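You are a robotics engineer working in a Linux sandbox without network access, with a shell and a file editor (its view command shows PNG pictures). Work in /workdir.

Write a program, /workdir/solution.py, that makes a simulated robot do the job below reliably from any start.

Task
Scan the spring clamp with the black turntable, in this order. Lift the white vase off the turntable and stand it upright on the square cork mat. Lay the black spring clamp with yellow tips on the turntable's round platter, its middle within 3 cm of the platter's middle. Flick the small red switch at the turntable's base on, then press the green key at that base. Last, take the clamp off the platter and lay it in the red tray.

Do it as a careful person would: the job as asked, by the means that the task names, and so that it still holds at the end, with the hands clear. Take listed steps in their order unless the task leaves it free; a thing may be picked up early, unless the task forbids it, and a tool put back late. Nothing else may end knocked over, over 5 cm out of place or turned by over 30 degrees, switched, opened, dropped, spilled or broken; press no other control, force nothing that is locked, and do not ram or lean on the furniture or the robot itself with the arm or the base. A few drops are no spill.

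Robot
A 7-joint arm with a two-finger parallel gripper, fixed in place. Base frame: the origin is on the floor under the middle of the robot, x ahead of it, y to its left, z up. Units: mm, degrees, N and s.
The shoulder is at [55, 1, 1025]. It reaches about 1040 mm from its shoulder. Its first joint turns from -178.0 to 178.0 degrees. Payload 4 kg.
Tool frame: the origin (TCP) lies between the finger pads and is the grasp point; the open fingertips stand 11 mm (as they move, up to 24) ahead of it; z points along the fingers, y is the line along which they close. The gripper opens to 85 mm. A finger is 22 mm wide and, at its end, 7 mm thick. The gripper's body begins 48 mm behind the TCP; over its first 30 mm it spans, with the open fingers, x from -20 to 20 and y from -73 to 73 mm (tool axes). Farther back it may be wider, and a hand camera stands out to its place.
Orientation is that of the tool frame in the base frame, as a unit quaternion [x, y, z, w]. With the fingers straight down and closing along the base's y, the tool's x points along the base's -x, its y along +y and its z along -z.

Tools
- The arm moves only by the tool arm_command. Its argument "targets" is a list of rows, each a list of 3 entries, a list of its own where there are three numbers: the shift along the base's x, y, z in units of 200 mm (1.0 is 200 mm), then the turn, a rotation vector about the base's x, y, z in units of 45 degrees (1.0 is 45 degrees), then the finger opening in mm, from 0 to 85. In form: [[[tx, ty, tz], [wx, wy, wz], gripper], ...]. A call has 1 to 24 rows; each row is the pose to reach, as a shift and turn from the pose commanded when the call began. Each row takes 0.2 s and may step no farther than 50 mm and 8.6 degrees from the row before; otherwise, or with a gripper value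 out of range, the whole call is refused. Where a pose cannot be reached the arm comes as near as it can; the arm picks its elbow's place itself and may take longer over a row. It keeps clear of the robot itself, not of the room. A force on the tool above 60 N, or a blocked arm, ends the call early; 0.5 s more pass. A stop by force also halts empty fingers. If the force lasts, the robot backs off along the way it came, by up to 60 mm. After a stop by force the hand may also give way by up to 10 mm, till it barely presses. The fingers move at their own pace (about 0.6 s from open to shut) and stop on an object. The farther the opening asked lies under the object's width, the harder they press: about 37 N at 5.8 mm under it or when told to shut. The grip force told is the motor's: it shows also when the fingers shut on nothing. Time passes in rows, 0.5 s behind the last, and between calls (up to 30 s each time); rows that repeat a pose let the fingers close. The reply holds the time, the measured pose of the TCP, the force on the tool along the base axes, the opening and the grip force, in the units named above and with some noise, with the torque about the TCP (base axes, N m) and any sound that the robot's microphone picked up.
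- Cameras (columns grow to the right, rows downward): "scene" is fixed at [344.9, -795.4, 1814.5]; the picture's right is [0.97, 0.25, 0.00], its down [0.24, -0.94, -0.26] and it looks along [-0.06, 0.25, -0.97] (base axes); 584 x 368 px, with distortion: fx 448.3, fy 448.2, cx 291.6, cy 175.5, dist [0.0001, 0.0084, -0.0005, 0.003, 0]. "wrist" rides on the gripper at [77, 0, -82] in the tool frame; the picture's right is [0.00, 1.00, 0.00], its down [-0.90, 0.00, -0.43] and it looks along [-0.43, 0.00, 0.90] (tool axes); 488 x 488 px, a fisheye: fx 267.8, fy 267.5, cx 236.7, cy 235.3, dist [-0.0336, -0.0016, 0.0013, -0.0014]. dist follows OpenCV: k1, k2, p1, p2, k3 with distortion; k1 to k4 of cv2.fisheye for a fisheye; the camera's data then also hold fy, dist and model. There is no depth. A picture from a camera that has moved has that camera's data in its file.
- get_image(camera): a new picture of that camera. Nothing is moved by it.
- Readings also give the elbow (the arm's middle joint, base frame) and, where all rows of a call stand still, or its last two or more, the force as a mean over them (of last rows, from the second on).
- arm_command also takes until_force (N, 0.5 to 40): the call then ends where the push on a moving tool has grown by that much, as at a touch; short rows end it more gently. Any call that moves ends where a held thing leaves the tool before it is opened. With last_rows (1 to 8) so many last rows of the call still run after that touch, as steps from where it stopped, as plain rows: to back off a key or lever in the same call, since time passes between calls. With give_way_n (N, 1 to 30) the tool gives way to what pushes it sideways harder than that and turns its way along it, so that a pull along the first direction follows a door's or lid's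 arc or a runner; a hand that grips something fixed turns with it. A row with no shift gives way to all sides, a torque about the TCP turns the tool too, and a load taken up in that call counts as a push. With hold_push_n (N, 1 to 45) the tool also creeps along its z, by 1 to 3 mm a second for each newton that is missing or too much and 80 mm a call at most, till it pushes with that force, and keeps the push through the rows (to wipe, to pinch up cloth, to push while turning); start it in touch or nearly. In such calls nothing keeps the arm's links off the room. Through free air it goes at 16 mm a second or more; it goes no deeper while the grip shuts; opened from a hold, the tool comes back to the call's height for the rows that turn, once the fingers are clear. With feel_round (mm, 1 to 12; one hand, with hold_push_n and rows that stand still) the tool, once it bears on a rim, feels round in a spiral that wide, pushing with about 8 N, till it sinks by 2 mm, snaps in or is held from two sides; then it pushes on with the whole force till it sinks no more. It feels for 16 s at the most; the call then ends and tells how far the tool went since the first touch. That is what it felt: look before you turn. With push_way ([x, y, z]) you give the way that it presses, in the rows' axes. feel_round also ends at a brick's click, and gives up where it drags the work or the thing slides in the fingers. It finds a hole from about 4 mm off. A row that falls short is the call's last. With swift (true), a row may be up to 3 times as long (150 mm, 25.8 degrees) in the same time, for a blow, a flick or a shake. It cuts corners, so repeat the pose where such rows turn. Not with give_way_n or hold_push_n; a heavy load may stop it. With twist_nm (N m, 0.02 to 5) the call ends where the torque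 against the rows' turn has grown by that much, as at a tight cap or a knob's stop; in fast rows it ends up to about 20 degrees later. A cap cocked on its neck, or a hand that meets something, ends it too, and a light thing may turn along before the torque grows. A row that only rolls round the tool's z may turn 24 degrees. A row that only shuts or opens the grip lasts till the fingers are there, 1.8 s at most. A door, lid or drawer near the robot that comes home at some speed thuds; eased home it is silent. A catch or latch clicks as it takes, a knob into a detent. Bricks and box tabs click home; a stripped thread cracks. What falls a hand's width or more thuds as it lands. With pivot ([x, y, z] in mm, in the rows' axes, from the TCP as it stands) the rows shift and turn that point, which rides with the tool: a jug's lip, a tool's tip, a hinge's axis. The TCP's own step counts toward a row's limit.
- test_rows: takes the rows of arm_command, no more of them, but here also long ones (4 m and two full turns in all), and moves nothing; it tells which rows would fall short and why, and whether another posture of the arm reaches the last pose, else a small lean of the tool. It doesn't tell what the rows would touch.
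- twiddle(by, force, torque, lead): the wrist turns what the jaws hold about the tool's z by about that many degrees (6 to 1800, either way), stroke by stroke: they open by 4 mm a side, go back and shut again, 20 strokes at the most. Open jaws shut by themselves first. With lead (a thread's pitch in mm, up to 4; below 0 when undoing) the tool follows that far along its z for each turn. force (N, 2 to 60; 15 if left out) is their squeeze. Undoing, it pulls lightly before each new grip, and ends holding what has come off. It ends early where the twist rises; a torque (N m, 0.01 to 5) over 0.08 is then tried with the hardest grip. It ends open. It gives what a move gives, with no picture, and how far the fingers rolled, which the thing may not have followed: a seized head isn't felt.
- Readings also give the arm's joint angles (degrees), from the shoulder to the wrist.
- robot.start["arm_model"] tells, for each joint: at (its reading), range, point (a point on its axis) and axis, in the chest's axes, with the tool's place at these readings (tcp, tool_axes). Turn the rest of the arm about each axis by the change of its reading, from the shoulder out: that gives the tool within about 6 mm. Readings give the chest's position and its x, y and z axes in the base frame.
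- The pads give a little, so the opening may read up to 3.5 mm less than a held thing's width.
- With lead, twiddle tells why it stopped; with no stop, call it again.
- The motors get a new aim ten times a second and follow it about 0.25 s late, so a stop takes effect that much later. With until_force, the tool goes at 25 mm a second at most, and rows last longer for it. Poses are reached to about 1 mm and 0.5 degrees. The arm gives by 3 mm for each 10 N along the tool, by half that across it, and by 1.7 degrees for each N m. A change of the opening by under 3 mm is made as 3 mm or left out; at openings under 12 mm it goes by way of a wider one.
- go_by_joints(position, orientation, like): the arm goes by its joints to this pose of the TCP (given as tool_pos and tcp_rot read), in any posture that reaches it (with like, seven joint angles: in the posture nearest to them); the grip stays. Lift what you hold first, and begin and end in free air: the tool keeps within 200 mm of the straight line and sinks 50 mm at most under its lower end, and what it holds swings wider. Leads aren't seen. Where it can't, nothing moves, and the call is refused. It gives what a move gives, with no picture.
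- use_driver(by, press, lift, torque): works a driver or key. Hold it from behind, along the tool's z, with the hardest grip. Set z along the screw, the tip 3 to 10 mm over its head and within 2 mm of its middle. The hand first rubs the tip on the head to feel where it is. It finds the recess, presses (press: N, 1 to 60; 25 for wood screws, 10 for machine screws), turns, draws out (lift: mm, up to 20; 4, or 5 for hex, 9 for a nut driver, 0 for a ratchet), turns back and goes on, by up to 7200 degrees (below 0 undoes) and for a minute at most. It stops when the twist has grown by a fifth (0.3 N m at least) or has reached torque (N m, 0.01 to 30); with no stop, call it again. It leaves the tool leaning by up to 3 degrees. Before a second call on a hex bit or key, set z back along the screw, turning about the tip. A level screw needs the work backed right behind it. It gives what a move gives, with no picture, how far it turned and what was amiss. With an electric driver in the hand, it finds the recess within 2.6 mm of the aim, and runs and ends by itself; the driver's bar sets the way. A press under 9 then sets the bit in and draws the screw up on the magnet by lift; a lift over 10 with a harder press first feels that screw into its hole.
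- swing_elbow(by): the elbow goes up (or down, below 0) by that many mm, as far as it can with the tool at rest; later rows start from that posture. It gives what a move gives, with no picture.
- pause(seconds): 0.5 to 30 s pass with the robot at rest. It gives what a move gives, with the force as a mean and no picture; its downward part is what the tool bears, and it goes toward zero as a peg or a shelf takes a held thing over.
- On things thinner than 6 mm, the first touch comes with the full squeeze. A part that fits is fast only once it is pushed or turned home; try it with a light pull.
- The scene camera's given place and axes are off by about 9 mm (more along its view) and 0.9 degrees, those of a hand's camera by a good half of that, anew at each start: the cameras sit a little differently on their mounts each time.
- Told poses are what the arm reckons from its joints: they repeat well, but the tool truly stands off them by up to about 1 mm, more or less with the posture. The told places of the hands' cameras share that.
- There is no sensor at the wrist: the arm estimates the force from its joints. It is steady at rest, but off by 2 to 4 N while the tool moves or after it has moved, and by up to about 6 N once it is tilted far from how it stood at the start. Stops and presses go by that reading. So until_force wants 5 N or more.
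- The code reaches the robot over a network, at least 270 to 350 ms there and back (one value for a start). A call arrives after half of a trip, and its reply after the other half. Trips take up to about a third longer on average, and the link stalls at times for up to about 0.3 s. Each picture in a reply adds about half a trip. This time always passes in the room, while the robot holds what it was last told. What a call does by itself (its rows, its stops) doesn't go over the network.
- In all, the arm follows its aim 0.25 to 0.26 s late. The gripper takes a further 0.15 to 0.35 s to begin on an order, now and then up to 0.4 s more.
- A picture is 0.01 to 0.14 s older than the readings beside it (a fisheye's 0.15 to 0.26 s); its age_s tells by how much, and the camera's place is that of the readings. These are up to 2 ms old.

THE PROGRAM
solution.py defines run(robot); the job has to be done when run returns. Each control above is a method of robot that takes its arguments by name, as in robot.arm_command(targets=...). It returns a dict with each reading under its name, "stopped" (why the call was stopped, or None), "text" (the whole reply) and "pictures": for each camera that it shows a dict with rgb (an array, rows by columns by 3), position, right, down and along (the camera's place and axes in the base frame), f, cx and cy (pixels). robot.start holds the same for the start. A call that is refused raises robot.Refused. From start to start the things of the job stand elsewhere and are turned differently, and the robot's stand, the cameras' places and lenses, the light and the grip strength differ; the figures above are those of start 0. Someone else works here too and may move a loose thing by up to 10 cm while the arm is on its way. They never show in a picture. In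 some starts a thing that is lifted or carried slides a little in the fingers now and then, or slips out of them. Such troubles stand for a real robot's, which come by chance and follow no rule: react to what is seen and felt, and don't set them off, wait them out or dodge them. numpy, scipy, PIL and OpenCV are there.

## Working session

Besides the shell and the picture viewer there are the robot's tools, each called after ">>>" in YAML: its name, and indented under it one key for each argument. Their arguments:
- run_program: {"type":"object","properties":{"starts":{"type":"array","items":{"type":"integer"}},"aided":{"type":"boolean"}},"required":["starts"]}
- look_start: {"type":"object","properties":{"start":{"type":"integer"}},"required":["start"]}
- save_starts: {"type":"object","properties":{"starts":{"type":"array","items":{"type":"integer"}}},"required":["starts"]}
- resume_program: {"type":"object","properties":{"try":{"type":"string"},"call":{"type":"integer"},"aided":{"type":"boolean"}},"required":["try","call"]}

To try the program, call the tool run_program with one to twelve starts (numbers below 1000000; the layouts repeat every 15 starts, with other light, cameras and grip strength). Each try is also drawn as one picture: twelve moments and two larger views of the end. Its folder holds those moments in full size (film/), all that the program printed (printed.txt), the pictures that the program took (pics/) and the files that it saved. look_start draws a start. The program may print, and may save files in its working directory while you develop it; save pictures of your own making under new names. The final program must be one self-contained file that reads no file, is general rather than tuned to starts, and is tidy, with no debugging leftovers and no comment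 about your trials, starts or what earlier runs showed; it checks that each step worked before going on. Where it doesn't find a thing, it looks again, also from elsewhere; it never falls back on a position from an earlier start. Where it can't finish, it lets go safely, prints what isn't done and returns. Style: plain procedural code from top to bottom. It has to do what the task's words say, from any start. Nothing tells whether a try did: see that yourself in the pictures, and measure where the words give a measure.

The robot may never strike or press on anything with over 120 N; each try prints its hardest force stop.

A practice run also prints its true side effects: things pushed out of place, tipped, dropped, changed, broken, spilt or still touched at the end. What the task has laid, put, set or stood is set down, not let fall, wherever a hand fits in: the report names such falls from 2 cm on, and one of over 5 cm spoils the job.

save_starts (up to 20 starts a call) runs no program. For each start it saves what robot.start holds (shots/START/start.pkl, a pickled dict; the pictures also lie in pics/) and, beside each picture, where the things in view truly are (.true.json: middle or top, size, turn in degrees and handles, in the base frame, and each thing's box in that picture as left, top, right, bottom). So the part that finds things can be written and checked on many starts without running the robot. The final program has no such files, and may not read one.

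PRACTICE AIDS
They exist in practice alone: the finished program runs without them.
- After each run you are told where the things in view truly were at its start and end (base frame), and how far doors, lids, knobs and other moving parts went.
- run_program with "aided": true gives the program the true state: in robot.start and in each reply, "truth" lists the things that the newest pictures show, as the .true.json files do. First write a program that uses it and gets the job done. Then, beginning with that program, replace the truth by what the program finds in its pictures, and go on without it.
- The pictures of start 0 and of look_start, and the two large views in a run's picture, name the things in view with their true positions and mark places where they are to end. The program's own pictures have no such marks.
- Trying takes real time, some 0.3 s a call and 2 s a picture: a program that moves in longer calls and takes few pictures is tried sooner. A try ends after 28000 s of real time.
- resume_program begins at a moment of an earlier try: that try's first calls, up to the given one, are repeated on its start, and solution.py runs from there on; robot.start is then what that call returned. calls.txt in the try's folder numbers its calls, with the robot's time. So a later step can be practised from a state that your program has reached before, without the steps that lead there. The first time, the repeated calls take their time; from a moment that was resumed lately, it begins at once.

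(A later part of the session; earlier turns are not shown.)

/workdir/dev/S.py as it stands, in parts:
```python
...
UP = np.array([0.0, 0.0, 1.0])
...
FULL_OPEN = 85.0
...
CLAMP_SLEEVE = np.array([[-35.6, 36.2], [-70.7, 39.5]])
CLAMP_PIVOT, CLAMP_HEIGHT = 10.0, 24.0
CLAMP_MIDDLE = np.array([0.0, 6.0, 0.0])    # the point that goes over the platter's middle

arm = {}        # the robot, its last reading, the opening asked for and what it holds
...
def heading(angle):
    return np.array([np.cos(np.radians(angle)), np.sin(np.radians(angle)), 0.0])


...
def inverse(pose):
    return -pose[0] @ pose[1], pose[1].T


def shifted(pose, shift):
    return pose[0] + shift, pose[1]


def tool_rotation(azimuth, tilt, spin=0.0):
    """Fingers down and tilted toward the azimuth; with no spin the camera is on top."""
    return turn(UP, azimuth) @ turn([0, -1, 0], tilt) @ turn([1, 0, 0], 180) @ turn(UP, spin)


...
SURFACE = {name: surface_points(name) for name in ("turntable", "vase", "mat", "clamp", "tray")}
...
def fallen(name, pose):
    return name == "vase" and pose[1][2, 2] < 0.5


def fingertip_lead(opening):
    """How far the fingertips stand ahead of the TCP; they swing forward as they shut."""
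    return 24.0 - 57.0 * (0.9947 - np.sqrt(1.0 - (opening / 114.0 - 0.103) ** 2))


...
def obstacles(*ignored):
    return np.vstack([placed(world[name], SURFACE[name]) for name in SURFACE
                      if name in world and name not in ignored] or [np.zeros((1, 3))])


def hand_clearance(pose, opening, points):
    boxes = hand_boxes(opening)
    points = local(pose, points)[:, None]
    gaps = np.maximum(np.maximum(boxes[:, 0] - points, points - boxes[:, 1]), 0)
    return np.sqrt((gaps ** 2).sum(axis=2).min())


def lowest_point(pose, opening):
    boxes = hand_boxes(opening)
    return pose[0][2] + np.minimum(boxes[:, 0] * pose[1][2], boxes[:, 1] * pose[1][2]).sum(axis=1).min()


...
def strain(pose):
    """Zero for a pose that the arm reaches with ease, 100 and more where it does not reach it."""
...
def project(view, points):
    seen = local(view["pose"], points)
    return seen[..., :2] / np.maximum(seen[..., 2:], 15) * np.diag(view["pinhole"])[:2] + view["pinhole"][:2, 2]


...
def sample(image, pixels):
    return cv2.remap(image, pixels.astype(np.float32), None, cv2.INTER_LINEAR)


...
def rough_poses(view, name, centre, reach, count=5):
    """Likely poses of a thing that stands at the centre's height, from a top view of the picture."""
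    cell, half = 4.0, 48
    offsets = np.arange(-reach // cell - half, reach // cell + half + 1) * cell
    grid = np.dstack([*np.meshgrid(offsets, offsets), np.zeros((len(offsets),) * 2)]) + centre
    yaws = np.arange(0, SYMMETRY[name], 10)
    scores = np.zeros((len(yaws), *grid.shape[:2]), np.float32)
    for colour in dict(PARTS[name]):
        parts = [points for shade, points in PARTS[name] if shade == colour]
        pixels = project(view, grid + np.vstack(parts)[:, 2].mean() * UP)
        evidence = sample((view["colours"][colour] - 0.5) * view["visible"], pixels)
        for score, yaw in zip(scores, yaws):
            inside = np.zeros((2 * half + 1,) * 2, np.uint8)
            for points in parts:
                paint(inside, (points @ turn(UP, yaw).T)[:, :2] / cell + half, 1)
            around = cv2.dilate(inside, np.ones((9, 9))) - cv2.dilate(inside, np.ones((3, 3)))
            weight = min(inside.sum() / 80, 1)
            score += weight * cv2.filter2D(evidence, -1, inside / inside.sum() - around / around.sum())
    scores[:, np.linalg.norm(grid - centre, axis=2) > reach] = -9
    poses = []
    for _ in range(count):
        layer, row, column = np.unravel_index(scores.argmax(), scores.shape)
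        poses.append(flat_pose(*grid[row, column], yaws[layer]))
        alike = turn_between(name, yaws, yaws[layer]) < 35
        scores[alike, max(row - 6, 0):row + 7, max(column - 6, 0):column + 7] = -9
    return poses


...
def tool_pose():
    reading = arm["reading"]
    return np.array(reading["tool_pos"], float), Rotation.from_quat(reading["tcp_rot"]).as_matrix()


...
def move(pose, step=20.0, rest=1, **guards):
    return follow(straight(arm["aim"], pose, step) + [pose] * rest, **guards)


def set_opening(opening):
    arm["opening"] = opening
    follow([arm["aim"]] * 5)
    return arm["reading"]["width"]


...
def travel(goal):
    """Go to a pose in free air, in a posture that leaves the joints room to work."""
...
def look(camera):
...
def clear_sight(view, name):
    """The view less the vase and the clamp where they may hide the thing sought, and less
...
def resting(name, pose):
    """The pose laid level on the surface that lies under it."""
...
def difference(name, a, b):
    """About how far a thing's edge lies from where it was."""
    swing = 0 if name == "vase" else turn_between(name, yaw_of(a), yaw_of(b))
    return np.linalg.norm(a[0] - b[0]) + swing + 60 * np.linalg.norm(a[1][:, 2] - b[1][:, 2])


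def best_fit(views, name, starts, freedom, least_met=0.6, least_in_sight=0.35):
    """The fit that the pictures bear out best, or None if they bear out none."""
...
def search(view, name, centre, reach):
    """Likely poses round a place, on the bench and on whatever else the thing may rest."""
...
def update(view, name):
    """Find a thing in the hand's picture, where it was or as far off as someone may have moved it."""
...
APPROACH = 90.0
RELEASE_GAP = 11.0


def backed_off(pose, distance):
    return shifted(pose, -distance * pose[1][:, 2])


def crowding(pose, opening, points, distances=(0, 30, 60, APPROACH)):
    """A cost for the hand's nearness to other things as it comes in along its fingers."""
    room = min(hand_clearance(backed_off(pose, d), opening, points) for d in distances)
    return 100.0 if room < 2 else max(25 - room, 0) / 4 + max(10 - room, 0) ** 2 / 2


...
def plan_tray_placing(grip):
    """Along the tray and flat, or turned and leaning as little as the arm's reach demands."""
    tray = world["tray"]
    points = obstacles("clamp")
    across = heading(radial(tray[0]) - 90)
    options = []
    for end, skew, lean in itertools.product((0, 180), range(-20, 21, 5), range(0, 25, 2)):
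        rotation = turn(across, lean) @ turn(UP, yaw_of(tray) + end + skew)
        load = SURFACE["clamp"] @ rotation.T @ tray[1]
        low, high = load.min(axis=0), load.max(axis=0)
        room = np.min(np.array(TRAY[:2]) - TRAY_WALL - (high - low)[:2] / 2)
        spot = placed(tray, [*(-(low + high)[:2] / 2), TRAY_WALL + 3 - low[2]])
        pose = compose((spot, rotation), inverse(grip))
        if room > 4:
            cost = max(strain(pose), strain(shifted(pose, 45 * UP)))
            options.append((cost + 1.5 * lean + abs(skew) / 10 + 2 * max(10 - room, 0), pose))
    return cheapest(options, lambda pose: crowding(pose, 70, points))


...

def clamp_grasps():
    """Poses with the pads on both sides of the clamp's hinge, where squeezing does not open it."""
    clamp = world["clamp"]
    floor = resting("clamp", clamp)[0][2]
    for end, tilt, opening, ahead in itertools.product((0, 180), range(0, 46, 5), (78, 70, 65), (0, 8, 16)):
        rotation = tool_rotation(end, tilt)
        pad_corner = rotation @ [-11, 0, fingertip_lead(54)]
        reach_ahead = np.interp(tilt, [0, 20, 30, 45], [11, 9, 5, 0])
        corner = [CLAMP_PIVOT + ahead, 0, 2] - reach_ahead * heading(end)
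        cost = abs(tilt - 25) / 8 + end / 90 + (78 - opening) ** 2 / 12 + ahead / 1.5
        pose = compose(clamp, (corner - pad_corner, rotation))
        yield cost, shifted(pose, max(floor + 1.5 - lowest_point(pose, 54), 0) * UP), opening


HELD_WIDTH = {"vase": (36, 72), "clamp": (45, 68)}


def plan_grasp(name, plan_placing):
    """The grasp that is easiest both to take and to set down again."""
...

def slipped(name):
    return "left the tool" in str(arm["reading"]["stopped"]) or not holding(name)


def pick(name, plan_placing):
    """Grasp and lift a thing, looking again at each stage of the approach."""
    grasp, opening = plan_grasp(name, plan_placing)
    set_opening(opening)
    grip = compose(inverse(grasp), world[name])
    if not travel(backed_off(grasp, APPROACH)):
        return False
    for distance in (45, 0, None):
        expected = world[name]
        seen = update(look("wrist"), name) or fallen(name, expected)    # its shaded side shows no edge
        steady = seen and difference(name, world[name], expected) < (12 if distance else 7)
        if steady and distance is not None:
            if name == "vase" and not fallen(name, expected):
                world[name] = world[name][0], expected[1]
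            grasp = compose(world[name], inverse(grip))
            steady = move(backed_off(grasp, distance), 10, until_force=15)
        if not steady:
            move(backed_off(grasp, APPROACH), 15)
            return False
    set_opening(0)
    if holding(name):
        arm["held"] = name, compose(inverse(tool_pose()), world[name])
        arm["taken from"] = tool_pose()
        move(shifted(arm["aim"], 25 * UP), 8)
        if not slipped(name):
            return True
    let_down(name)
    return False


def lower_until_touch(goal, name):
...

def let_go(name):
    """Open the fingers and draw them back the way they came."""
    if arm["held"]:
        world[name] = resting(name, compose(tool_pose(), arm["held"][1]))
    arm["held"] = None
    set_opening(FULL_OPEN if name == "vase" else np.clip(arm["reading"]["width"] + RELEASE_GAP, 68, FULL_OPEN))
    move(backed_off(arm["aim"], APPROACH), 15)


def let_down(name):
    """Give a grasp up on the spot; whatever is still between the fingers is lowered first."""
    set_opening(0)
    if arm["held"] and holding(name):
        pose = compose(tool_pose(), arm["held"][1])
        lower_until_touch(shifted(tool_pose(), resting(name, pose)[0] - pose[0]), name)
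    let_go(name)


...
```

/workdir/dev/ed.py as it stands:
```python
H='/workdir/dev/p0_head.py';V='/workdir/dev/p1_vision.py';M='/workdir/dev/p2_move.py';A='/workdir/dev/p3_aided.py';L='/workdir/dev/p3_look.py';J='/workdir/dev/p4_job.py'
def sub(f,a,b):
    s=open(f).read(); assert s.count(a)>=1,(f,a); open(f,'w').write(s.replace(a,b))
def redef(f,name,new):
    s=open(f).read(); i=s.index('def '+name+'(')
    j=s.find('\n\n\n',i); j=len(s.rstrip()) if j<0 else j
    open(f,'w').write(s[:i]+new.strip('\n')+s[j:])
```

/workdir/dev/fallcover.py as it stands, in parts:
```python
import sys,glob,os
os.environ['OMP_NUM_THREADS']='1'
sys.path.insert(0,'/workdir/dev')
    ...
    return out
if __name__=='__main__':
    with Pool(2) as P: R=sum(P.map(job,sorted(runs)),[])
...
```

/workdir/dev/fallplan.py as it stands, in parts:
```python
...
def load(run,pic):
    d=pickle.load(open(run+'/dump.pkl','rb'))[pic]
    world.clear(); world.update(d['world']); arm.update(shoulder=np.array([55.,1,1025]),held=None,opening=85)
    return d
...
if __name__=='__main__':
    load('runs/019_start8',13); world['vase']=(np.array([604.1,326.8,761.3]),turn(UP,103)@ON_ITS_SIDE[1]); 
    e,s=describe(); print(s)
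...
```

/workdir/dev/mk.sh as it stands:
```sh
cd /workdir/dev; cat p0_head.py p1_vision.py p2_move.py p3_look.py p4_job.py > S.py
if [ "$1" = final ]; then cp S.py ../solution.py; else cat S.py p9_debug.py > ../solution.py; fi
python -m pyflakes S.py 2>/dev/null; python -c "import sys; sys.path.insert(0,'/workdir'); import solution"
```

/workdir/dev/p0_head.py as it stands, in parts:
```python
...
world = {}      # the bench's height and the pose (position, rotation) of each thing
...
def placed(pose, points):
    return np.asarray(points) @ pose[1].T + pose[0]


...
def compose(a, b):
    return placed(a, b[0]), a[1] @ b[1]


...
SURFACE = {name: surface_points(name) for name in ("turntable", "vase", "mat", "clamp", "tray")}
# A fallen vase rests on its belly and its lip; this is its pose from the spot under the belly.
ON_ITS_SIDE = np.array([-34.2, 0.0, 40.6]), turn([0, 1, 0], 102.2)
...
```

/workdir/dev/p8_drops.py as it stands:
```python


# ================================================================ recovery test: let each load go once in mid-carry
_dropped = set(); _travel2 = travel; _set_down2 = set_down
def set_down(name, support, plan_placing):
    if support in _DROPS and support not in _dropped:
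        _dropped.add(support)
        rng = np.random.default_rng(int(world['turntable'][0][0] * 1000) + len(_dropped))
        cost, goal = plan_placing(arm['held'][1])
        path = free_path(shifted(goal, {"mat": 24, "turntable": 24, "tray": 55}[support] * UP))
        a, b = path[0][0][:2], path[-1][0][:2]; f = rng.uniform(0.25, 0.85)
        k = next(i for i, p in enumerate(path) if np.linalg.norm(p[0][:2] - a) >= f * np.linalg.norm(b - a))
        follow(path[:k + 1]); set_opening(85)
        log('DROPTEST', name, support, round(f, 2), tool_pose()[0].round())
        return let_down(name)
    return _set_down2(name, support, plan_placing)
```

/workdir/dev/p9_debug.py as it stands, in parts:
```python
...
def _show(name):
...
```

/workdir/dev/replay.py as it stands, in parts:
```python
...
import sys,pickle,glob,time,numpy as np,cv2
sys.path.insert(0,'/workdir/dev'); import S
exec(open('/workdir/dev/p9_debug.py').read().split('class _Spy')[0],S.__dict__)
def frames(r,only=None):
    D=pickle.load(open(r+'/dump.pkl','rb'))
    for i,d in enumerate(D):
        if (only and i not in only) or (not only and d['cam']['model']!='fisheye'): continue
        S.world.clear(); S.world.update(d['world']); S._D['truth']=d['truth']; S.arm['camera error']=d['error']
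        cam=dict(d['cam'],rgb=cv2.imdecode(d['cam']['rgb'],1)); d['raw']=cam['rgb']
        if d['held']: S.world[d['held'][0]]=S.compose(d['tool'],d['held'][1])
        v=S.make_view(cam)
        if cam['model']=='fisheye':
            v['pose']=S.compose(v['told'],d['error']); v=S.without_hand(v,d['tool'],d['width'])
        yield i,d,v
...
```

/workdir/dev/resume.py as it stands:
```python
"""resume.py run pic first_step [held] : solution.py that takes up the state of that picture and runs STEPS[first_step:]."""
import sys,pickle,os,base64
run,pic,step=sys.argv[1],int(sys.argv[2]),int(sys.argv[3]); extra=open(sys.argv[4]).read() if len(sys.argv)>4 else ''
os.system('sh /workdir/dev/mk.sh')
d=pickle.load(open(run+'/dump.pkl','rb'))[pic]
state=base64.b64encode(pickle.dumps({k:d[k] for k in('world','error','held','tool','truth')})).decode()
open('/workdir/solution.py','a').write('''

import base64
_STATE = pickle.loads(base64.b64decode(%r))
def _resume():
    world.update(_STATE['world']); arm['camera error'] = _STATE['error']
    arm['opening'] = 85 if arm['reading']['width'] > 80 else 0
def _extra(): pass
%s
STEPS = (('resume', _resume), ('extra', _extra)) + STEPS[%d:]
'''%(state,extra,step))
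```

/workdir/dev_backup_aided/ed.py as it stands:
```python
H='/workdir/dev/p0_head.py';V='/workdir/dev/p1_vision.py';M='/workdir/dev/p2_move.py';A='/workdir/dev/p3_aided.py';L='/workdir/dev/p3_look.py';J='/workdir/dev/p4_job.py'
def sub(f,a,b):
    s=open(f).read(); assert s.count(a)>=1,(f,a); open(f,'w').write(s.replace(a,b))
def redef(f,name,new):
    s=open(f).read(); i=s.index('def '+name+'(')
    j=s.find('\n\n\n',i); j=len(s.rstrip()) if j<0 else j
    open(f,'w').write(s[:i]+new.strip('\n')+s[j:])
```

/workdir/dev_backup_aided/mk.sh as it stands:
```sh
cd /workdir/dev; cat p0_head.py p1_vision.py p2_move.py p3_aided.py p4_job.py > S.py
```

View /tmp/all.png

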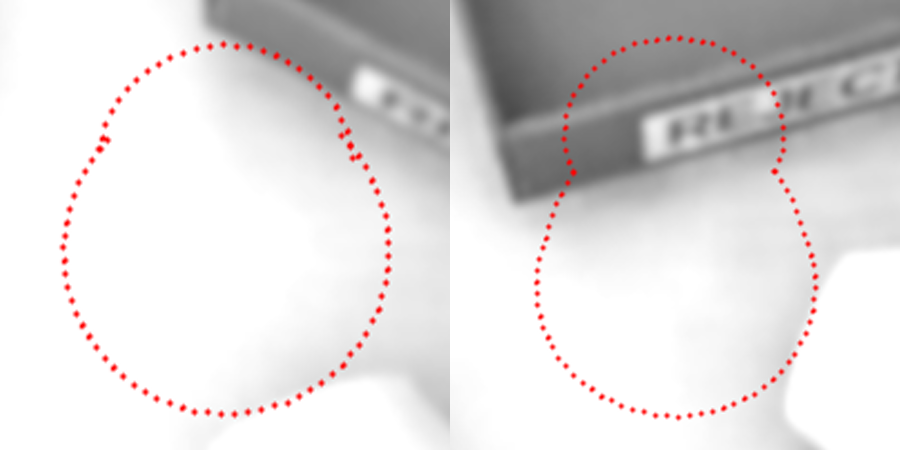

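```bash
cd /workdir && cat > /tmp/t2.py <<'E'
import sys,os; os.environ['OMP_NUM_THREADS']='1'; sys.path.insert(0,'/workdir/dev')
from replay import *
import inspect,collections
from multiprocessing import Pool
cv2.setNumThreads(1)
src=inspect.getsource(S.rough_poses)
old='''        evidence = sample((view["colours"][colour] - 0.5) * view["visible"], pixels)
'''
new='''        evidence, shown = sample(view["colours"][colour], pixels), sample(view["visible"], pixels)
        if colour == "white" and K is not None:
            evidence = evidence - np.percentile(evidence[shown > 0.5], Q)
            evidence = np.maximum(evidence, K * evidence) * shown
        else: evidence = (evidence - 0.5) * shown
'''
assert old in src; exec(src.replace(old,new),S.__dict__)
V=[(None,50),(0.15,50),(0.0,50),(0.15,70),(0.05,70)]
def job(r):
    out=[]; last=None
    for i,d,v in frames(r):
        T=[t for t in d['truth'] or [] if 'vase' in t['name']]
        if not T or d['held'] or 'mat' not in S.world: continue
        c=np.array(T[0]['centre']); lying=T[0]['tilt']>45
        if not 700<c[2]<900: continue
        u=S.project(v,c[None])
        if S.sample(v['visible'],u[None])[0,0]<1 or not 150<np.linalg.norm(c-v['pose'][0])<420: continue
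        high=c[2]>800; kind=('lying' if lying else 'up')+('-platter' if high else '-bench')
        if not lying and sum(k==kind for k,_,_,_ in out)>=2: continue
        v=S.clear_sight(v,'vase'); ranks=[]
        for S.K,S.Q in V:
            place=np.r_[c[:2]+[40,-30],S.world['bench']+67*high]
            P=S.rough_poses(v,'fallen vase' if lying else 'vase',place,140)
            if lying: P=[S.compose(p,S.ON_ITS_SIDE) for p in P]
            ok=[np.linalg.norm((S.placed(p,[0,0,50])-c)[:2])<(20 if lying else 35) for p in P]
            ranks.append(ok.index(True) if any(ok) else 9)
        out.append((kind,r,i,ranks))
    return out
if __name__=='__main__':
    R=sum(Pool(2).map(job,[r for r in sorted(glob.glob('runs/02[0-3]_*')+glob.glob('runs/019_start8')+glob.glob('runs/010_start8')) if os.path.exists(r+'/dump.pkl')]),[])
    for kind in sorted({r[0] for r in R}):
        A=np.array([r[3] for r in R if r[0]==kind]); print(kind,len(A),'first',(A==0).sum(0),'top5',(A<5).sum(0))
E
time python /tmp/t2.py
```

```text
lying-bench 24 first [ 6 15 14 19 21] top5 [12 23 21 24 24]
lying-platter 17 first [17 17 17 17 17] top5 [17 17 17 17 17]
up-bench 36 first [25 32 32 33 31] top5 [35 34 34 35 34]
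up-platter 40 first [39 37 36 37 37] top5 [40 40 40 40 40]
real	1m0.300s
user	1m40.557s
sys	0m0.829s
```

```bash
cd /workdir && python - <<'E'
import sys; sys.path.insert(0,'dev')
from ed import *
sub(H,'np.array([0.0, 6.0, 0.0])','np.array([0.0, 4.0, 0.0])')
sub(V,'''        evidence = sample((view["colours"][colour] - 0.5) * view["visible"], pixels)
''','''        evidence, shown = sample(view["colours"][colour], pixels) - 0.5, sample(view["visible"], pixels)
        if colour == "white" and shown.any():       # only what is brighter than the bench counts in full
            evidence -= np.percentile(evidence[shown > 0], 70)
            evidence = np.maximum(evidence, 0.15 * evidence)
        evidence *= shown
''')
redef(J,'clamp_grasps','''
def clamp_grasps():
    """Poses with the pads on both sides of the clamp's hinge, where squeezing does not open it;
    or, for a clamp that lies against something, on both sides of one handle."""
    clamp = world["clamp"]
    floor = placed(clamp, SURFACE["clamp"] * [1, 1, 0])[:, 2].min()
    holds = [((78 - opening) ** 2 / 12 + ahead / 1.5, [CLAMP_PIVOT + ahead, 0, 2], opening, HINGE_WIDTH)
             for opening in (78, 70, 65) for ahead in (0, 8, 16)]
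    holds += [(33 + height, [*CLAMP_SLEEVE.mean(axis=0) * [1, side], height], 34, HANDLE_WIDTH)
              for side in (-1, 1) for height in (2, 7)]
    for end, tilt, (cost, spot, opening, width) in itertools.product((0, 180), range(0, 46, 5), holds):
        rotation = tool_rotation(end, tilt)
        pad_corner = rotation @ [-11, 0, fingertip_lead(width - 5)]
        reach_ahead = np.interp(tilt, [0, 20, 30, 45], [11, 9, 5, 0])
        pose = compose(clamp, (spot - reach_ahead * heading(end) - pad_corner, rotation))
        pose = shifted(pose, max(floor + 1.5 - lowest_point(pose, width - 5), 0) * UP)
        yield cost + abs(tilt - 25) / 8 + end / 90, pose, opening
''')
sub(J,'''HELD_WIDTH = {"vase": (36, 72), "clamp": (45, 68)}


''','')
sub(J,'''RELEASE_GAP = 11.0
''','''RELEASE_GAP = 11.0
VASE_WIDTH, HINGE_WIDTH, HANDLE_WIDTH = 60.0, 59.0, 16.0


def width_between_pads(name, grip):
    if name == "vase":
        return VASE_WIDTH
    return HINGE_WIDTH if abs(inverse(grip)[0][1]) < 20 else HANDLE_WIDTH
''')
sub(J,'crowding(pose, 70, points)','crowding(pose, width_between_pads("clamp", grip) + RELEASE_GAP, points)')
redef(J,'holding','''
def holding():
    width = width_between_pads(*arm["held"])
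    return 0.65 * width < arm["reading"]["width"] < width + 11
''')
redef(J,'slipped','''
def slipped():
    return "left the tool" in str(arm["reading"]["stopped"]) or not holding()
''')
redef(J,'pick','''
def pick(name, plan_placing):
    """Grasp and lift a thing, looking again at each stage of the approach."""
    grasp, opening = plan_grasp(name, plan_placing)
    set_opening(opening)
    grip = compose(inverse(grasp), world[name])
    if not travel(backed_off(grasp, APPROACH)):
        return False
    lying = fallen(name, world[name])           # then the hand's shadow hides its edges from close by
    for distance in (45, 0) if lying else (45, 0, None):
        expected = world[name]
        seen = update(look("wrist"), name) or lying
        steady = seen and difference(name, world[name], expected) < (12 if distance else 7)
        if steady and distance is not None:
            if name == "vase" and not lying:
                world[name] = world[name][0], expected[1]
            grasp = compose(world[name], inverse(grip))
            steady = move(backed_off(grasp, distance), 10, until_force=15)
        if not steady:
            move(backed_off(grasp, APPROACH), 15)
            return False
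    set_opening(0)
    arm["held"], arm["taken from"] = (name, compose(inverse(tool_pose()), world[name])), tool_pose()
    if holding():
        move(shifted(arm["aim"], 25 * UP), 8)
        if not slipped():
            return True
    let_down(name)
    return False
''')
redef(J,'let_go','''
def let_go(name):
    """Open the fingers and draw them back the way they came."""
    world[name] = resting(name, compose(tool_pose(), arm["held"][1]))
    width = max(width_between_pads(*arm["held"]), arm["reading"]["width"])
    arm["held"] = None
    set_opening(FULL_OPEN if name == "vase" else min(width + RELEASE_GAP, FULL_OPEN))
    move(backed_off(arm["aim"], APPROACH), 15)
''')
sub(J,'if arm["held"] and holding(name):','if holding():')
sub(J,'slipped(name)','slipped()')
E
sh dev/mk.sh; grep -n "holding\|slipped" dev/S.py
cat > /tmp/t3.py <<'E'
import sys,os; sys.path.insert(0,'/workdir/dev')
from replay import *
S.arm.update(shoulder=np.array([55.,1,1025]),held=None,opening=85)
bad=0;n=0
for r in sorted(glob.glob('runs/022_*')+glob.glob('runs/010_*')):
    for i,d,v in frames(r,[1]):
        S.world.pop('vase',None)
        ok=S.spot(v,'vase',S.arm['shoulder'],1050); n+=1
        c=[t for t in d['truth'] if 'vase' in t['name']][0]['centre']
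        e=np.linalg.norm(S.placed(S.world['vase'],[0,0,50])-c) if ok else -1
        print(r[5:],round(e),'fallen' if ok and S.fallen('vase',S.world['vase']) else '',end='; ')
print()
for r,p,pl in(('runs/023_start22',None,S.plan_tray_placing),('runs/023_start28',None,S.plan_platter_placing)):
    D=pickle.load(open(r+'/dump.pkl','rb')); S.world.clear(); S.world.update(D[-1]['world'])
    if '22' in r[-2:]:
        vs=[S.clear_sight(v,'clamp') for i,d,v in frames(r,[len(D)-2,len(D)-1]) if d['cam']['model']=='fisheye']
        S.world['clamp']=S.best_fit(vs,'clamp',[S.world['clamp']]+S.search(vs[-1],'clamp',S.world['clamp'][0],140),S.ANY_POSE,0.55)
    else:
        for i,d,v in frames(r,[len(D)-1]): S.update(v,'clamp')
    print(S._show('clamp')); t=time.time()
    g,o=S.plan_grasp('clamp',pl); grip=S.compose(S.inverse(g),S.world['clamp'])
    print(S.inverse(grip)[0].round(),o,'tilt',np.degrees(np.arccos(-g[1][2,2])).round(),'room',S.hand_clearance(g,o,S.obstacles('clamp')).round(),'strain',S.strain(g),pl(grip)[0],time.time()-t)
E
python /tmp/t3.py
```

```text
1056:def holding():
1061:def slipped():
1062:    return "left the tool" in str(arm["reading"]["stopped"]) or not holding()
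1087:    if holding():
1089:        if not slipped():
1105:        if ended or slipped() or height < 3 or felt_force()[2] - before[2] > 1.5:
1122:    if holding():
1140:        if slipped():
1150:            if lower_until_touch(goal, name) < 22 or attempt > 4 or slipped():
010_start0 7 ; 010_start1 7 ; 010_start10 15 ; 010_start11 16 ; 010_start12 7 ; 010_start13 18 ; 010_start14 4 ; 010_start3 10 ; 010_start5 3 ; 010_start6 8 ; 010_start7 16 ; 010_start8 13 ; 022_start20 12 ; 022_start21 15 ; 022_start22 15 ; 022_start23 5 ; 022_start24 8 ; 022_start25 22 ; 022_start26 12 ; 022_start27 8 ; 022_start28 32 ; 022_start29 9 ; 022_start30 8 ; 022_start31 5 ; 
[656.4 349.  736.1] yaw 56 tilt 39 ERR [-11.9   4.9 -10.9] 0.6 tt 38
[-60.  38.  34.] 34 tilt 40.0 room 18.0 strain 0.466958639312174 7.890612306226105 7.214221000671387
[ 375.3 -576.1  719.3] yaw -82 tilt 0 ERR [-1.2  0.3 -0.7] 0.8 tt 2
[-58. -38.  28.] 34 tilt 15.0 room 25.0 strain 0.4841205789454811 0.1414233891181406 0.9097702503204346
```

```bash
cd /workdir && tail -3 runs/023_start22/calls.txt; echo; tail -3 runs/023_start28/calls.txt; echo; grep "pic " runs/023_start22/log.txt | tail -1; grep "pic " runs/023_start28/log.txt | tail -1; python dev/resume.py runs/023_start22 -1 5
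```

```text
159 327.1 s arm_command
160 332.1 s go_by_joints
161 333.3 s arm_command

78 160.8 s arm_command
79 161.1 s get_image
80 165.8 s arm_command

 316.6   pic 45 wrist
 160.8   pic 29 wrist
```

```bash
cd /workdir && tail -9 runs/023_start22/calls.txt
```

```text
153 312.7 s arm_command
154 313.1 s get_image
155 316.6 s arm_command
156 316.9 s get_image
157 323.9 s arm_command
158 325.8 s arm_command
159 327.1 s arm_command
160 332.1 s go_by_joints
161 333.3 s arm_command
```

>>> resume_program:
  try: "023_start22"
  call: 161
  aided: true

```text
start 22: the program ran to its end; ended at 394 s after 24 calls; force stops 0; side effects: none; picture: runs/024_start22/film.png
truly, at the start (base frame, mm): plaster vase model middle [574.0, 476.0, 837.0], turned -128.0 degrees; cork box liner middle [445.0, 84.0, 725.0], turned 110.0 degrees; spring clamp middle [463.0, 220.0, 732.0], turned 0.0 degrees; scanner platter top [520.0, 470.0, 787.0], turned -90.0 degrees; scanner turntable power switch middle [387.0, 558.0, 742.0], turned to -0.0 degrees (shut 0.0, open 50.0); scanner turntable scan key middle [394.0, 385.0, 748.0], slid to -0.0 (shut 0.0, open 4.0); reject tray middle [706.0, 210.0, 737.0], turned 24.0 degrees; scanner turntable platter middle [520.0, 470.0, 782.0], turned to 0.0 degrees (shut 0.0, open 360.0); scanner turntable middle [520.0, 470.0, 747.0], turned -90.0 degrees
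truly, at the end (base frame, mm): plaster vase model middle [442.0, 71.0, 780.0], turned -14.0 degrees; cork box liner middle [445.0, 84.0, 725.0], turned 110.0 degrees; spring clamp middle [693.0, 237.0, 736.0], turned 36.0 degrees; scanner platter top [519.0, 470.0, 787.0], turned -87.0 degrees; scanner turntable power switch middle [387.0, 558.0, 753.0], turned to 50.0 degrees (shut 0.0, open 50.0); scanner turntable scan key middle [393.0, 385.0, 748.0], slid to -0.0 (shut 0.0, open 4.0); reject tray middle [708.0, 208.0, 737.0], turned 24.0 degrees
truly, parts that move: scanner turntable power switch turns from 0 (shut) to 50 (open) degrees: -0 at the start, -0 to 50 on the way, 50 at the end; scanner turntable scan key slides from 0 (shut) to 4 (open) mm: -0 at the start, -0 to 4 on the way, -0 at the end; scanner turntable platter turns from 0 (shut) to 360 (open) degrees: 0 at the start, 0 to 3.3 on the way, 3.1 at the end; laser welder emergency stop slides from 0 (shut) to 8 (open) mm: 0 at the start, 0 to 0 on the way, 0 at the end
Done: the vase stands on the mat, the clamp was scanned and lies in the tray.
```

```bash
cd /workdir && cut -c1-160 runs/024_start22/log.txt | grep -v "pic " | sed 's/  */ /g'; python dev/resume.py runs/023_start28 -1 2
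```

```text
 338.1 travel ok [592. 311. 864.] [ 45 38 22 97 -35 24 30] elbow z 1353
 338.1 update clamp NOTFOUND q[1. 0.2] [658.4 349.1 720.1] yaw 57 tilt 0 ERR [ -9.9 5. -26.9] 0.1 tt 38
 342.0 travel ok [556. 376. 838.] [ 89 65 67 92 -37 33 -41] elbow z 1197
 342.0 update clamp NOTFOUND q[1. 0.08] [658.4 349.1 720.1] yaw 57 tilt 0 ERR [ -9.9 5. -26.9] 0.1 tt 38
 342.0 locate clamp [656.1 349.1 734.9] yaw 57 tilt 38 ERR [-12.2 4.9 -12.1] 0.0 tt 38
 342.0 plan_grasp clamp [619. 310. 790.] open 34 tilt 38 twist 21 room 18
 358.2 travel ok [654. 266. 861.] [ 11 79 14 12 -48 109 36] elbow z 1106
 358.2 update clamp ok q[1. 0.73] [656. 348.9 734.9] yaw 56 tilt 38 ERR [-12.3 4.8 -12.1] 0.6 tt 38
 362.3 update clamp ok q[1. 0.73] [656.2 349. 734.9] yaw 56 tilt 38 ERR [-12.1 4.8 -12.1] 0.6 tt 38
 366.4 update clamp ok q[0.89 0.78] [656.6 348.8 734.9] yaw 57 tilt 38 ERR [-11.7 4.7 -12.1] 0.5 tt 38
 371.8 pick clamp ok w 14.8 f 33.0
 375.1 travel ok [638. 212. 814.] [ 40 49 34 88 -42 40 34] elbow z 1300
 375.1 update_grip False [705.5 209.8 777.8] yaw 24 tilt 0 ERR [-0.3 -8.5 -7.2] 12.4 tt 8 q[0.72 0.04] w 14.8
 375.1 update tray ok q[0.62 0.89] [706.6 208.2 720.1] yaw 24 tilt 0 ERR [-1.4 0.2 0.1] 0.5 tt 0
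 375.1 stop: stopped in row 22: the force on the tool changed by as much as was asked; the commanded po [0.1, -0.3, -0.1] [639.0, 212.6, 757.3] 14.5
 381.4 lower_until_touch clamp height -1.7 lean 0 force [ 0.1 -0.3 -0.1]
 387.6 travel ok [633. 187. 865.] [ 39 39 33 100 -47 28 40] elbow z 1351
 387.6 update clamp ok q[0.81 0.83] [706.4 220.3 723.1] yaw 36 tilt 0 ERR [ 0.6 1. -0.9] 0.4 tt 2
 387.6 update tray ok q[0.89 1. ] [707.2 208.3 720.1] yaw 23 tilt 0 ERR [-0.8 0.3 0.1] 0.5 tt 0
 387.6 locate clamp [706.4 220.3 723.1] yaw 36 tilt 0 ERR [ 0.6 1. -0.9] 0.4 tt 2
 391.0 travel ok [391. 62. 922.] [ 64 6 59 133 -12 29 14] elbow z 1443
 391.0 update vase ok q[1. 1.] [442.1 71.7 730.1] yaw 50 tilt 0 ERR [0.1 0.7 0.1] 0.0 tt 0
 391.0 locate vase [442.1 71.7 730.1] yaw 50 tilt 0 ERR [0.1 0.7 0.1] 0.0 tt 0
 393.5 travel ok [ 391. 61. 1041.] [ 68 -12 48 117 13 56 -14] elbow z 1438
 393.5 END cpu 13
```

>>> resume_program:
  try: "023_start28"
  call: 80
  aided: true

```text
start 28: the program ran to its end; ended at 339 s after 87 calls; force stops 0; side effects: none; picture: runs/025_start28/film.png
truly, at the start (base frame, mm): plaster vase model middle [549.0, -597.0, 837.0], turned 17.0 degrees; cork box liner middle [94.0, -512.0, 725.0], turned 42.0 degrees; spring clamp middle [310.0, -475.0, 732.0], turned -90.0 degrees; scanner platter top [520.0, -570.0, 787.0], turned -180.0 degrees; scanner turntable power switch middle [608.0, -437.0, 742.0], turned to -0.0 degrees (shut 0.0, open 50.0); scanner turntable scan key middle [435.0, -444.0, 748.0], slid to -0.0 (shut 0.0, open 4.0); reject tray middle [280.0, -740.0, 737.0], turned 119.0 degrees; scanner turntable platter middle [520.0, -570.0, 782.0], turned to 0.0 degrees (shut 0.0, open 360.0)
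truly, at the end (base frame, mm): plaster vase model middle [57.0, -498.0, 780.0], turned 18.0 degrees; cork box liner middle [46.0, -504.0, 725.0], turned 56.0 degrees; spring clamp middle [298.0, -731.0, 736.0], turned -61.0 degrees; scanner platter top [520.0, -570.0, 787.0], turned 99.0 degrees; scanner turntable power switch middle [608.0, -438.0, 753.0], turned to 50.0 degrees (shut 0.0, open 50.0); scanner turntable scan key middle [435.0, -444.0, 748.0], slid to -0.0 (shut 0.0, open 4.0); reject tray middle [280.0, -740.0, 737.0], turned 119.0 degrees
truly, parts that move: scanner turntable power switch turns from 0 (shut) to 50 (open) degrees: -0 at the start, -0 to 50 on the way, 50 at the end; scanner turntable scan key slides from 0 (shut) to 4 (open) mm: -0 at the start, -0 to 4 on the way, -0 at the end; scanner turntable platter turns from 0 (shut) to 360 (open) degrees: 0 at the start, -82.6 to 1.3 on the way, -81.2 at the end; laser welder emergency stop slides from 0 (shut) to 8 (open) mm: 0 at the start, 0 to 0 on the way, 0 at the end
Done: the vase stands on the mat, the clamp was scanned and lies in the tray.
```

```bash
cd /workdir && cut -c1-160 runs/025_start28/log.txt | grep -v "pic \|travel ok" | sed 's/  */ /g' | head -22; python - <<'E'
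import sys; sys.path.insert(0,'dev')
from ed import *
redef(J,'clamp_grasps','''
def clamp_grasps():
    """Poses with the pads on both sides of the clamp's hinge, where squeezing does not open it;
    or, for a clamp that lies against something, on both sides of one handle."""
    clamp = world["clamp"]
    floor = placed(clamp, SURFACE["clamp"] * [1, 1, 0])[:, 2].min()
    holds = [((78 - opening) ** 2 / 12 + ahead / 1.5, [CLAMP_PIVOT + ahead, 0, 2], 0, opening, HINGE_WIDTH)
             for opening in (78, 70, 65) for ahead in (0, 8, 16)]
    holds += [(33 + height, [*CLAMP_SLEEVE.mean(axis=0) * [1, side], height], -12 * side, 34, HANDLE_WIDTH)
              for side in (-1, 1) for height in (2, 7)]
    for end, tilt, (cost, spot, slant, opening, width) in itertools.product((0, 180), range(0, 46, 5), holds):
        rotation = tool_rotation(end + slant, tilt)
        pad_corner = rotation @ [-11, 0, fingertip_lead(width - 5)]
        reach_ahead = np.interp(tilt, [0, 20, 30, 45], [11, 9, 5, 0])
        pose = compose(clamp, (spot - reach_ahead * heading(end + slant) - pad_corner, rotation))
        pose = shifted(pose, max(floor + 1.5 - lowest_point(pose, width - 5), 0) * UP)
        yield cost + abs(tilt - 25) / 8 + end / 90, pose, opening
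''')
E
sed -i 's/f = rng.uniform(0.25, 0.85)/f = rng.uniform(0.05, 0.4) if name == "vase" else rng.uniform(0.15, 0.9)/' dev/p8_drops.py
sh dev/mk.sh && cat dev/p8_drops.py >> solution.py && echo "_DROPS = ('mat', 'turntable', 'tray')" >> solution.py && python -c "import solution"
```

```text
 168.3 update clamp ok q[0.82 0.62] [ 375.6 -576.3 719.3] yaw -81 tilt 0 ERR [-0.8 0.2 -0.7] 0.3 tt 2
 172.0 update clamp ok q[0.78 0.72] [ 375.3 -576. 719.3] yaw -82 tilt 0 ERR [-1.2 0.4 -0.7] 0.7 tt 2
 172.0 update tray ok q[1. 0.91] [ 278.5 -740.4 719.3] yaw 120 tilt 0 ERR [-1.5 -0.4 -0.7] 0.5 tt 0
 172.0 locate clamp [ 375.3 -576. 719.3] yaw -82 tilt 0 ERR [-1.2 0.4 -0.7] 0.7 tt 2
 172.0 plan_grasp clamp [ 329. -524. 748.] open 34 tilt 15 twist -19 room 25
 178.8 update clamp ok q[1. 0.71] [ 376.2 -576.7 719.3] yaw -81 tilt 0 ERR [-0.2 -0.3 -0.7] 0.1 tt 2
 182.9 update clamp ok q[1. 0.7] [ 376.3 -576.8 719.3] yaw -81 tilt 0 ERR [-0.2 -0.3 -0.7] 0.0 tt 2
 187.0 update clamp ok q[0.91 0.62] [ 377. -577.4 719.3] yaw -81 tilt 0 ERR [ 0.6 -1. -0.7] 0.4 tt 2
 192.3 pick clamp ok w 15.2 f 37.6
 195.4 update_grip False [ 517.1 -571.6 810.7] yaw -50 tilt 0 ERR [10.9 17.6 -1.3] 15.0 tt 1 q[0.82 0.05] w 15.2
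 195.4 update turntable ok q[0.74 0.8 ] [ 519.9 -571. 719.3] yaw -90 tilt 0 ERR [-0.1 -1. -0.7] 0.1 tt 0
 195.4 stop: stopped in row 17: the force on the tool changed by as much as was asked; the commanded po [-1.2, 3.3, 0.0] [449.2, -553.0, 815.3] 15.2
 200.5 lower_until_touch clamp height -0.1 lean 0 force [-1.2 3.3 0. ]
 206.7 update clamp ok q[0.76 0.86] [ 505.5 -590.6 786.3] yaw -65 tilt 0 ERR [-0.8 -0.4 -0.7] 0.0 tt 2
 206.7 locate clamp [ 505.5 -590.6 786.3] yaw -65 tilt 0 ERR [-0.8 -0.4 -0.7] 0.0 tt 2
 206.7 plan_grasp clamp [ 507. -595. 811.] open 78 tilt 25 twist -12 room 151
 211.6 update clamp ok q[1. 0.88] [ 505.2 -590.7 786.3] yaw -65 tilt 0 ERR [-1. -0.5 -0.7] 0.3 tt 2
 215.1 update clamp ok q[0.72 0.96] [ 505.3 -591.3 786.3] yaw -65 tilt 0 ERR [-0.9 -1.1 -0.7] 0.3 tt 2
 218.7 update clamp ok q[0.35 0.85] [ 505.2 -590.6 786.3] yaw -65 tilt 0 ERR [-1.1 -0.4 -0.7] 0.4 tt 2
 223.5 pick clamp ok w 59.2 f 37.5
 225.2 update_grip False [ 516.6 -573.9 810.2] yaw -50 tilt 0 ERR [ 0.3 0.1 -0.8] 0.2 tt 1 q[0.29 0.98] w 59.2
 225.2 update turntable ok q[0.54 0.9 ] [ 519.7 -570.5 719.3] yaw -90 tilt 0 ERR [-0.3 -0.5 -0.7] 0.2 tt 0
```

```bash
cd /workdir && sed -i 's/-12 \* side/-14 * side/' dev/p4_job.py && sh dev/mk.sh && cat dev/p8_drops.py >> solution.py && echo "_DROPS = ('mat', 'turntable', 'tray')" >> solution.py && python -c "import solution"
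```

```text
(no output)
```

>>> run_program:
  starts: [20,23,24,27,29,31]
  aided: true

```text
start 20: the program ran to its end; ended at 241 s after 100 calls; force stops 0; side effects: scan model tipped; scan model on the floor; scan model was dropped, not set down; picture: runs/026_start20/film.png
truly, at the start (base frame, mm): plaster vase model middle [630.0, 597.0, 837.0], turned 176.0 degrees; cork box liner middle [777.0, 129.0, 725.0], turned -36.0 degrees; spring clamp middle [688.0, 352.0, 732.0], turned 0.0 degrees; scanner platter top [670.0, 570.0, 787.0], turned -90.0 degrees; scanner turntable power switch middle [537.0, 658.0, 742.0], turned to -0.0 degrees (shut 0.0, open 50.0); scanner turntable scan key middle [544.0, 485.0, 748.0], slid to -0.0 (shut 0.0, open 4.0); reject tray middle [850.0, 350.0, 737.0], turned -90.0 degrees
truly, at the end (base frame, mm): plaster vase model middle [301.0, 301.0, 29.0], turned -173.0 degrees; cork box liner middle [777.0, 129.0, 725.0], turned -36.0 degrees; spring clamp middle [688.0, 352.0, 732.0], turned 0.0 degrees; scanner platter top [670.0, 570.0, 787.0], turned -66.0 degrees; scanner turntable power switch middle [537.0, 658.0, 742.0], turned to -0.0 degrees (shut 0.0, open 50.0); scanner turntable scan key middle [544.0, 485.0, 748.0], slid to -0.0 (shut 0.0, open 4.0); reject tray middle [850.0, 350.0, 737.0], turned -90.0 degrees; scanner turntable platter middle [670.0, 570.0, 782.0], turned to 24.1 degrees (shut 0.0, open 360.0); scanner turntable middle [670.0, 570.0, 747.0], turned -90.0 degrees; scanner turntable cord middle [875.0, 573.0, 730.0]
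truly, parts that move: scanner turntable power switch turns from 0 (shut) to 50 (open) degrees: -0 at the start, -0 to -0 on the way, -0 at the end; scanner turntable scan key slides from 0 (shut) to 4 (open) mm: -0 at the start, -0 to -0 on the way, -0 at the end; scanner turntable platter turns from 0 (shut) to 360 (open) degrees: 0 at the start, -0.4 to 24.1 on the way, 24.1 at the end; laser welder emergency stop slides from 0 (shut) to 8 (open) mm: 0 at the start, 0 to 0 on the way, 0 at the end
Stopped: the vase cannot be made out.  Not done: standing the vase on the mat; laying the clamp on the platter; flicking the switch on; pressing the key; laying the clamp in the tray; checking that the vase still stands on the mat.

start 23: the program ran to its end; ended at 330 s after 160 calls; force stops 0; side effects: none; picture: runs/026_start23/film.png
truly, at the start (base frame, mm): plaster vase model middle [558.0, 577.0, 837.0], turned -32.0 degrees; cork box liner middle [634.0, 165.0, 725.0], turned 46.0 degrees; spring clamp middle [439.0, 339.0, 732.0], turned 0.0 degrees; scanner platter top [520.0, 570.0, 787.0], turned -90.0 degrees; scanner turntable power switch middle [387.0, 658.0, 742.0], turned to -0.0 degrees (shut 0.0, open 50.0); scanner turntable scan key middle [394.0, 485.0, 748.0], slid to -0.0 (shut 0.0, open 4.0); reject tray middle [700.0, 350.0, 737.0], turned -90.0 degrees
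truly, at the end (base frame, mm): plaster vase model middle [632.0, 165.0, 780.0], turned 76.0 degrees; cork box liner middle [634.0, 165.0, 725.0], turned 46.0 degrees; spring clamp middle [677.0, 347.0, 736.0], turned 91.0 degrees; scanner platter top [520.0, 570.0, 787.0], turned -86.0 degrees; scanner turntable power switch middle [387.0, 658.0, 753.0], turned to 50.0 degrees (shut 0.0, open 50.0); scanner turntable scan key middle [394.0, 485.0, 748.0], slid to -0.0 (shut 0.0, open 4.0); reject tray middle [704.0, 350.0, 737.0], turned -91.0 degrees
truly, parts that move: scanner turntable power switch turns from 0 (shut) to 50 (open) degrees: -0 at the start, -0 to 50 on the way, 50 at the end; scanner turntable scan key slides from 0 (shut) to 4 (open) mm: -0 at the start, -0 to 4 on the way, -0 at the end; scanner turntable platter turns from 0 (shut) to 360 (open) degrees: 0 at the start, -0.9 to 5 on the way, 3.9 at the end; laser welder emergency stop slides from 0 (shut) to 8 (open) mm: 0 at the start, 0 to 0 on the way, 0 at the end
Done: the vase stands on the mat, the clamp was scanned and lies in the tray.

start 24: the program ran to its end; ended at 307 s after 143 calls; force stops 0; side effects: none; picture: runs/026_start24/film.png
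truly, at the start (base frame, mm): plaster vase model middle [822.0, 101.0, 837.0], turned 133.0 degrees; cork box liner middle [419.0, -175.0, 725.0], turned 7.0 degrees; spring clamp middle [543.0, -91.0, 732.0], turned -45.0 degrees; scanner platter top [771.0, 106.0, 787.0], turned -135.0 degrees; scanner turntable power switch middle [739.0, 262.0, 742.0], turned to -0.0 degrees (shut 0.0, open 50.0); scanner turntable scan key middle [622.0, 135.0, 748.0], slid to -0.0 (shut 0.0, open 4.0); reject tray middle [607.0, -298.0, 737.0], turned -146.0 degrees
truly, at the end (base frame, mm): plaster vase model middle [408.0, -183.0, 780.0], turned 12.0 degrees; cork box liner middle [419.0, -175.0, 725.0], turned 7.0 degrees; spring clamp middle [701.0, -258.0, 764.0], turned 84.0 degrees; scanner platter top [771.0, 106.0, 787.0], turned -138.0 degrees; scanner turntable power switch middle [740.0, 262.0, 753.0], turned to 50.0 degrees (shut 0.0, open 50.0); reject tray middle [606.0, -298.0, 737.0], turned -146.0 degrees
truly, parts that move: scanner turntable power switch turns from 0 (shut) to 50 (open) degrees: -0 at the start, -0 to 50 on the way, 50 at the end; scanner turntable scan key slides from 0 (shut) to 4 (open) mm: -0 at the start, -0 to 4 on the way, -0 at the end; scanner turntable platter turns from 0 (shut) to 360 (open) degrees: 0 at the start, -2.6 to 0 on the way, -2.4 at the end; laser welder emergency stop slides from 0 (shut) to 8 (open) mm: 0 at the start, 0 to 0 on the way, 0 at the end
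Stopped: the hand finds no way to grasp the clamp.  Not done: laying the clamp in the tray; checking that the vase still stands on the mat.

start 27: the program ran to its end; ended at 254 s after 129 calls; force stops 0; side effects: none; picture: runs/026_start27/film.png
truly, at the start (base frame, mm): plaster vase model middle [828.0, 2.0, 837.0], turned -132.0 degrees; cork box liner middle [523.0, -258.0, 725.0], turned -22.0 degrees; spring clamp middle [626.0, -192.0, 732.0], turned -45.0 degrees; scanner platter top [771.0, -35.0, 787.0], turned -135.0 degrees; scanner turntable power switch middle [739.0, 121.0, 742.0], turned to -0.0 degrees (shut 0.0, open 50.0); scanner turntable scan key middle [622.0, -6.0, 748.0], slid to -0.0 (shut 0.0, open 4.0); reject tray middle [743.0, -318.0, 737.0], turned -135.0 degrees
truly, at the end (base frame, mm): plaster vase model middle [521.0, -258.0, 780.0], turned -50.0 degrees; cork box liner middle [523.0, -258.0, 725.0], turned -22.0 degrees; spring clamp middle [614.0, -204.0, 732.0], turned -45.0 degrees; scanner platter top [771.0, -35.0, 787.0], turned -130.0 degrees; scanner turntable power switch middle [739.0, 121.0, 742.0], turned to -0.0 degrees (shut 0.0, open 50.0); reject tray middle [744.0, -320.0, 737.0], turned -136.0 degrees; scanner turntable platter middle [771.0, -35.0, 782.0], turned to 5.3 degrees (shut 0.0, open 360.0); scanner turntable middle [771.0, -35.0, 747.0], turned -135.0 degrees
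truly, parts that move: scanner turntable power switch turns from 0 (shut) to 50 (open) degrees: -0 at the start, -0 to -0 on the way, -0 at the end; scanner turntable scan key slides from 0 (shut) to 4 (open) mm: -0 at the start, -0 to -0 on the way, -0 at the end; scanner turntable platter turns from 0 (shut) to 360 (open) degrees: 0 at the start, 0 to 5.3 on the way, 5.3 at the end; laser welder emergency stop slides from 0 (shut) to 8 (open) mm: 0 at the start, 0 to 0 on the way, 0 at the end
Stopped: the clamp could not be brought to the turntable.  Not done: laying the clamp on the platter; flicking the switch on; pressing the key; laying the clamp in the tray; checking that the vase still stands on the mat.

start 29: the program ran to its end; ended at 348 s after 171 calls; force stops 0; side effects: none; picture: runs/026_start29/film.png
truly, at the start (base frame, mm): plaster vase model middle [559.0, -605.0, 837.0], turned -77.0 degrees; cork box liner middle [102.0, -470.0, 725.0], turned -111.0 degrees; spring clamp middle [220.0, -568.0, 732.0], turned -90.0 degrees; scanner platter top [520.0, -570.0, 787.0], turned 180.0 degrees; scanner turntable power switch middle [608.0, -438.0, 742.0], turned to -0.0 degrees (shut 0.0, open 50.0); scanner turntable scan key middle [435.0, -444.0, 748.0], slid to -0.0 (shut 0.0, open 4.0); reject tray middle [300.0, -750.0, 737.0], turned 180.0 degrees
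truly, at the end (base frame, mm): plaster vase model middle [98.0, -466.0, 780.0], turned -141.0 degrees; cork box liner middle [102.0, -470.0, 725.0], turned -111.0 degrees; spring clamp middle [295.0, -793.0, 736.0], turned -13.0 degrees; scanner platter top [520.0, -570.0, 787.0], turned 177.0 degrees; scanner turntable power switch middle [608.0, -438.0, 753.0], turned to 50.0 degrees (shut 0.0, open 50.0); scanner turntable scan key middle [435.0, -444.0, 748.0], slid to -0.0 (shut 0.0, open 4.0); reject tray middle [297.0, -757.0, 737.0], turned 179.0 degrees
truly, parts that move: scanner turntable power switch turns from 0 (shut) to 50 (open) degrees: -0 at the start, -0 to 50 on the way, 50 at the end; scanner turntable scan key slides from 0 (shut) to 4 (open) mm: -0 at the start, -0 to 4 on the way, -0 at the end; scanner turntable platter turns from 0 (shut) to 360 (open) degrees: 0 at the start, -3.6 to 0 on the way, -3.3 at the end; laser welder emergency stop slides from 0 (shut) to 8 (open) mm: 0 at the start, 0 to 0 on the way, 0 at the end
Done: the vase stands on the mat, the clamp was scanned and lies in the tray.

start 31: the program ran to its end; ended at 453 s after 201 calls; force stops 0; side effects: reject tray was pushed out of place; picture: runs/026_start31/film.png
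truly, at the start (base frame, mm): plaster vase model middle [499.0, 545.0, 837.0], turned 35.0 degrees; cork box liner middle [467.0, 270.0, 725.0], turned 9.0 degrees; spring clamp middle [407.0, 400.0, 732.0], turned 0.0 degrees; scanner platter top [520.0, 570.0, 787.0], turned -90.0 degrees; scanner turntable power switch middle [387.0, 658.0, 742.0], turned to -0.0 degrees (shut 0.0, open 50.0); scanner turntable scan key middle [394.0, 485.0, 748.0], slid to -0.0 (shut 0.0, open 4.0); reject tray middle [674.0, 285.0, 737.0], turned 160.0 degrees; scanner turntable platter middle [520.0, 570.0, 782.0], turned to 0.0 degrees (shut 0.0, open 360.0)
truly, at the end (base frame, mm): plaster vase model middle [473.0, 255.0, 780.0], turned 82.0 degrees; cork box liner middle [468.0, 267.0, 725.0], turned 9.0 degrees; spring clamp middle [567.0, 156.0, 742.0], turned 127.0 degrees; scanner platter top [520.0, 570.0, 787.0], turned -92.0 degrees; scanner turntable power switch middle [387.0, 658.0, 753.0], turned to 50.0 degrees (shut 0.0, open 50.0); scanner turntable scan key middle [394.0, 485.0, 748.0], slid to -0.0 (shut 0.0, open 4.0); reject tray middle [584.0, 170.0, 743.0], turned 127.0 degrees; scanner turntable platter middle [520.0, 570.0, 782.0], turned to -2.3 degrees (shut 0.0, open 360.0)
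truly, parts that move: scanner turntable power switch turns from 0 (shut) to 50 (open) degrees: -0 at the start, -0 to 50 on the way, 50 at the end; scanner turntable scan key slides from 0 (shut) to 4 (open) mm: -0 at the start, -0 to 4 on the way, -0 at the end; scanner turntable platter turns from 0 (shut) to 360 (open) degrees: 0 at the start, -2.4 to 0 on the way, -2.3 at the end; laser welder emergency stop slides from 0 (shut) to 8 (open) mm: 0 at the start, 0 to 0 on the way, 0 at the end
Done: the vase stands on the mat, the clamp was scanned and lies in the tray.
```

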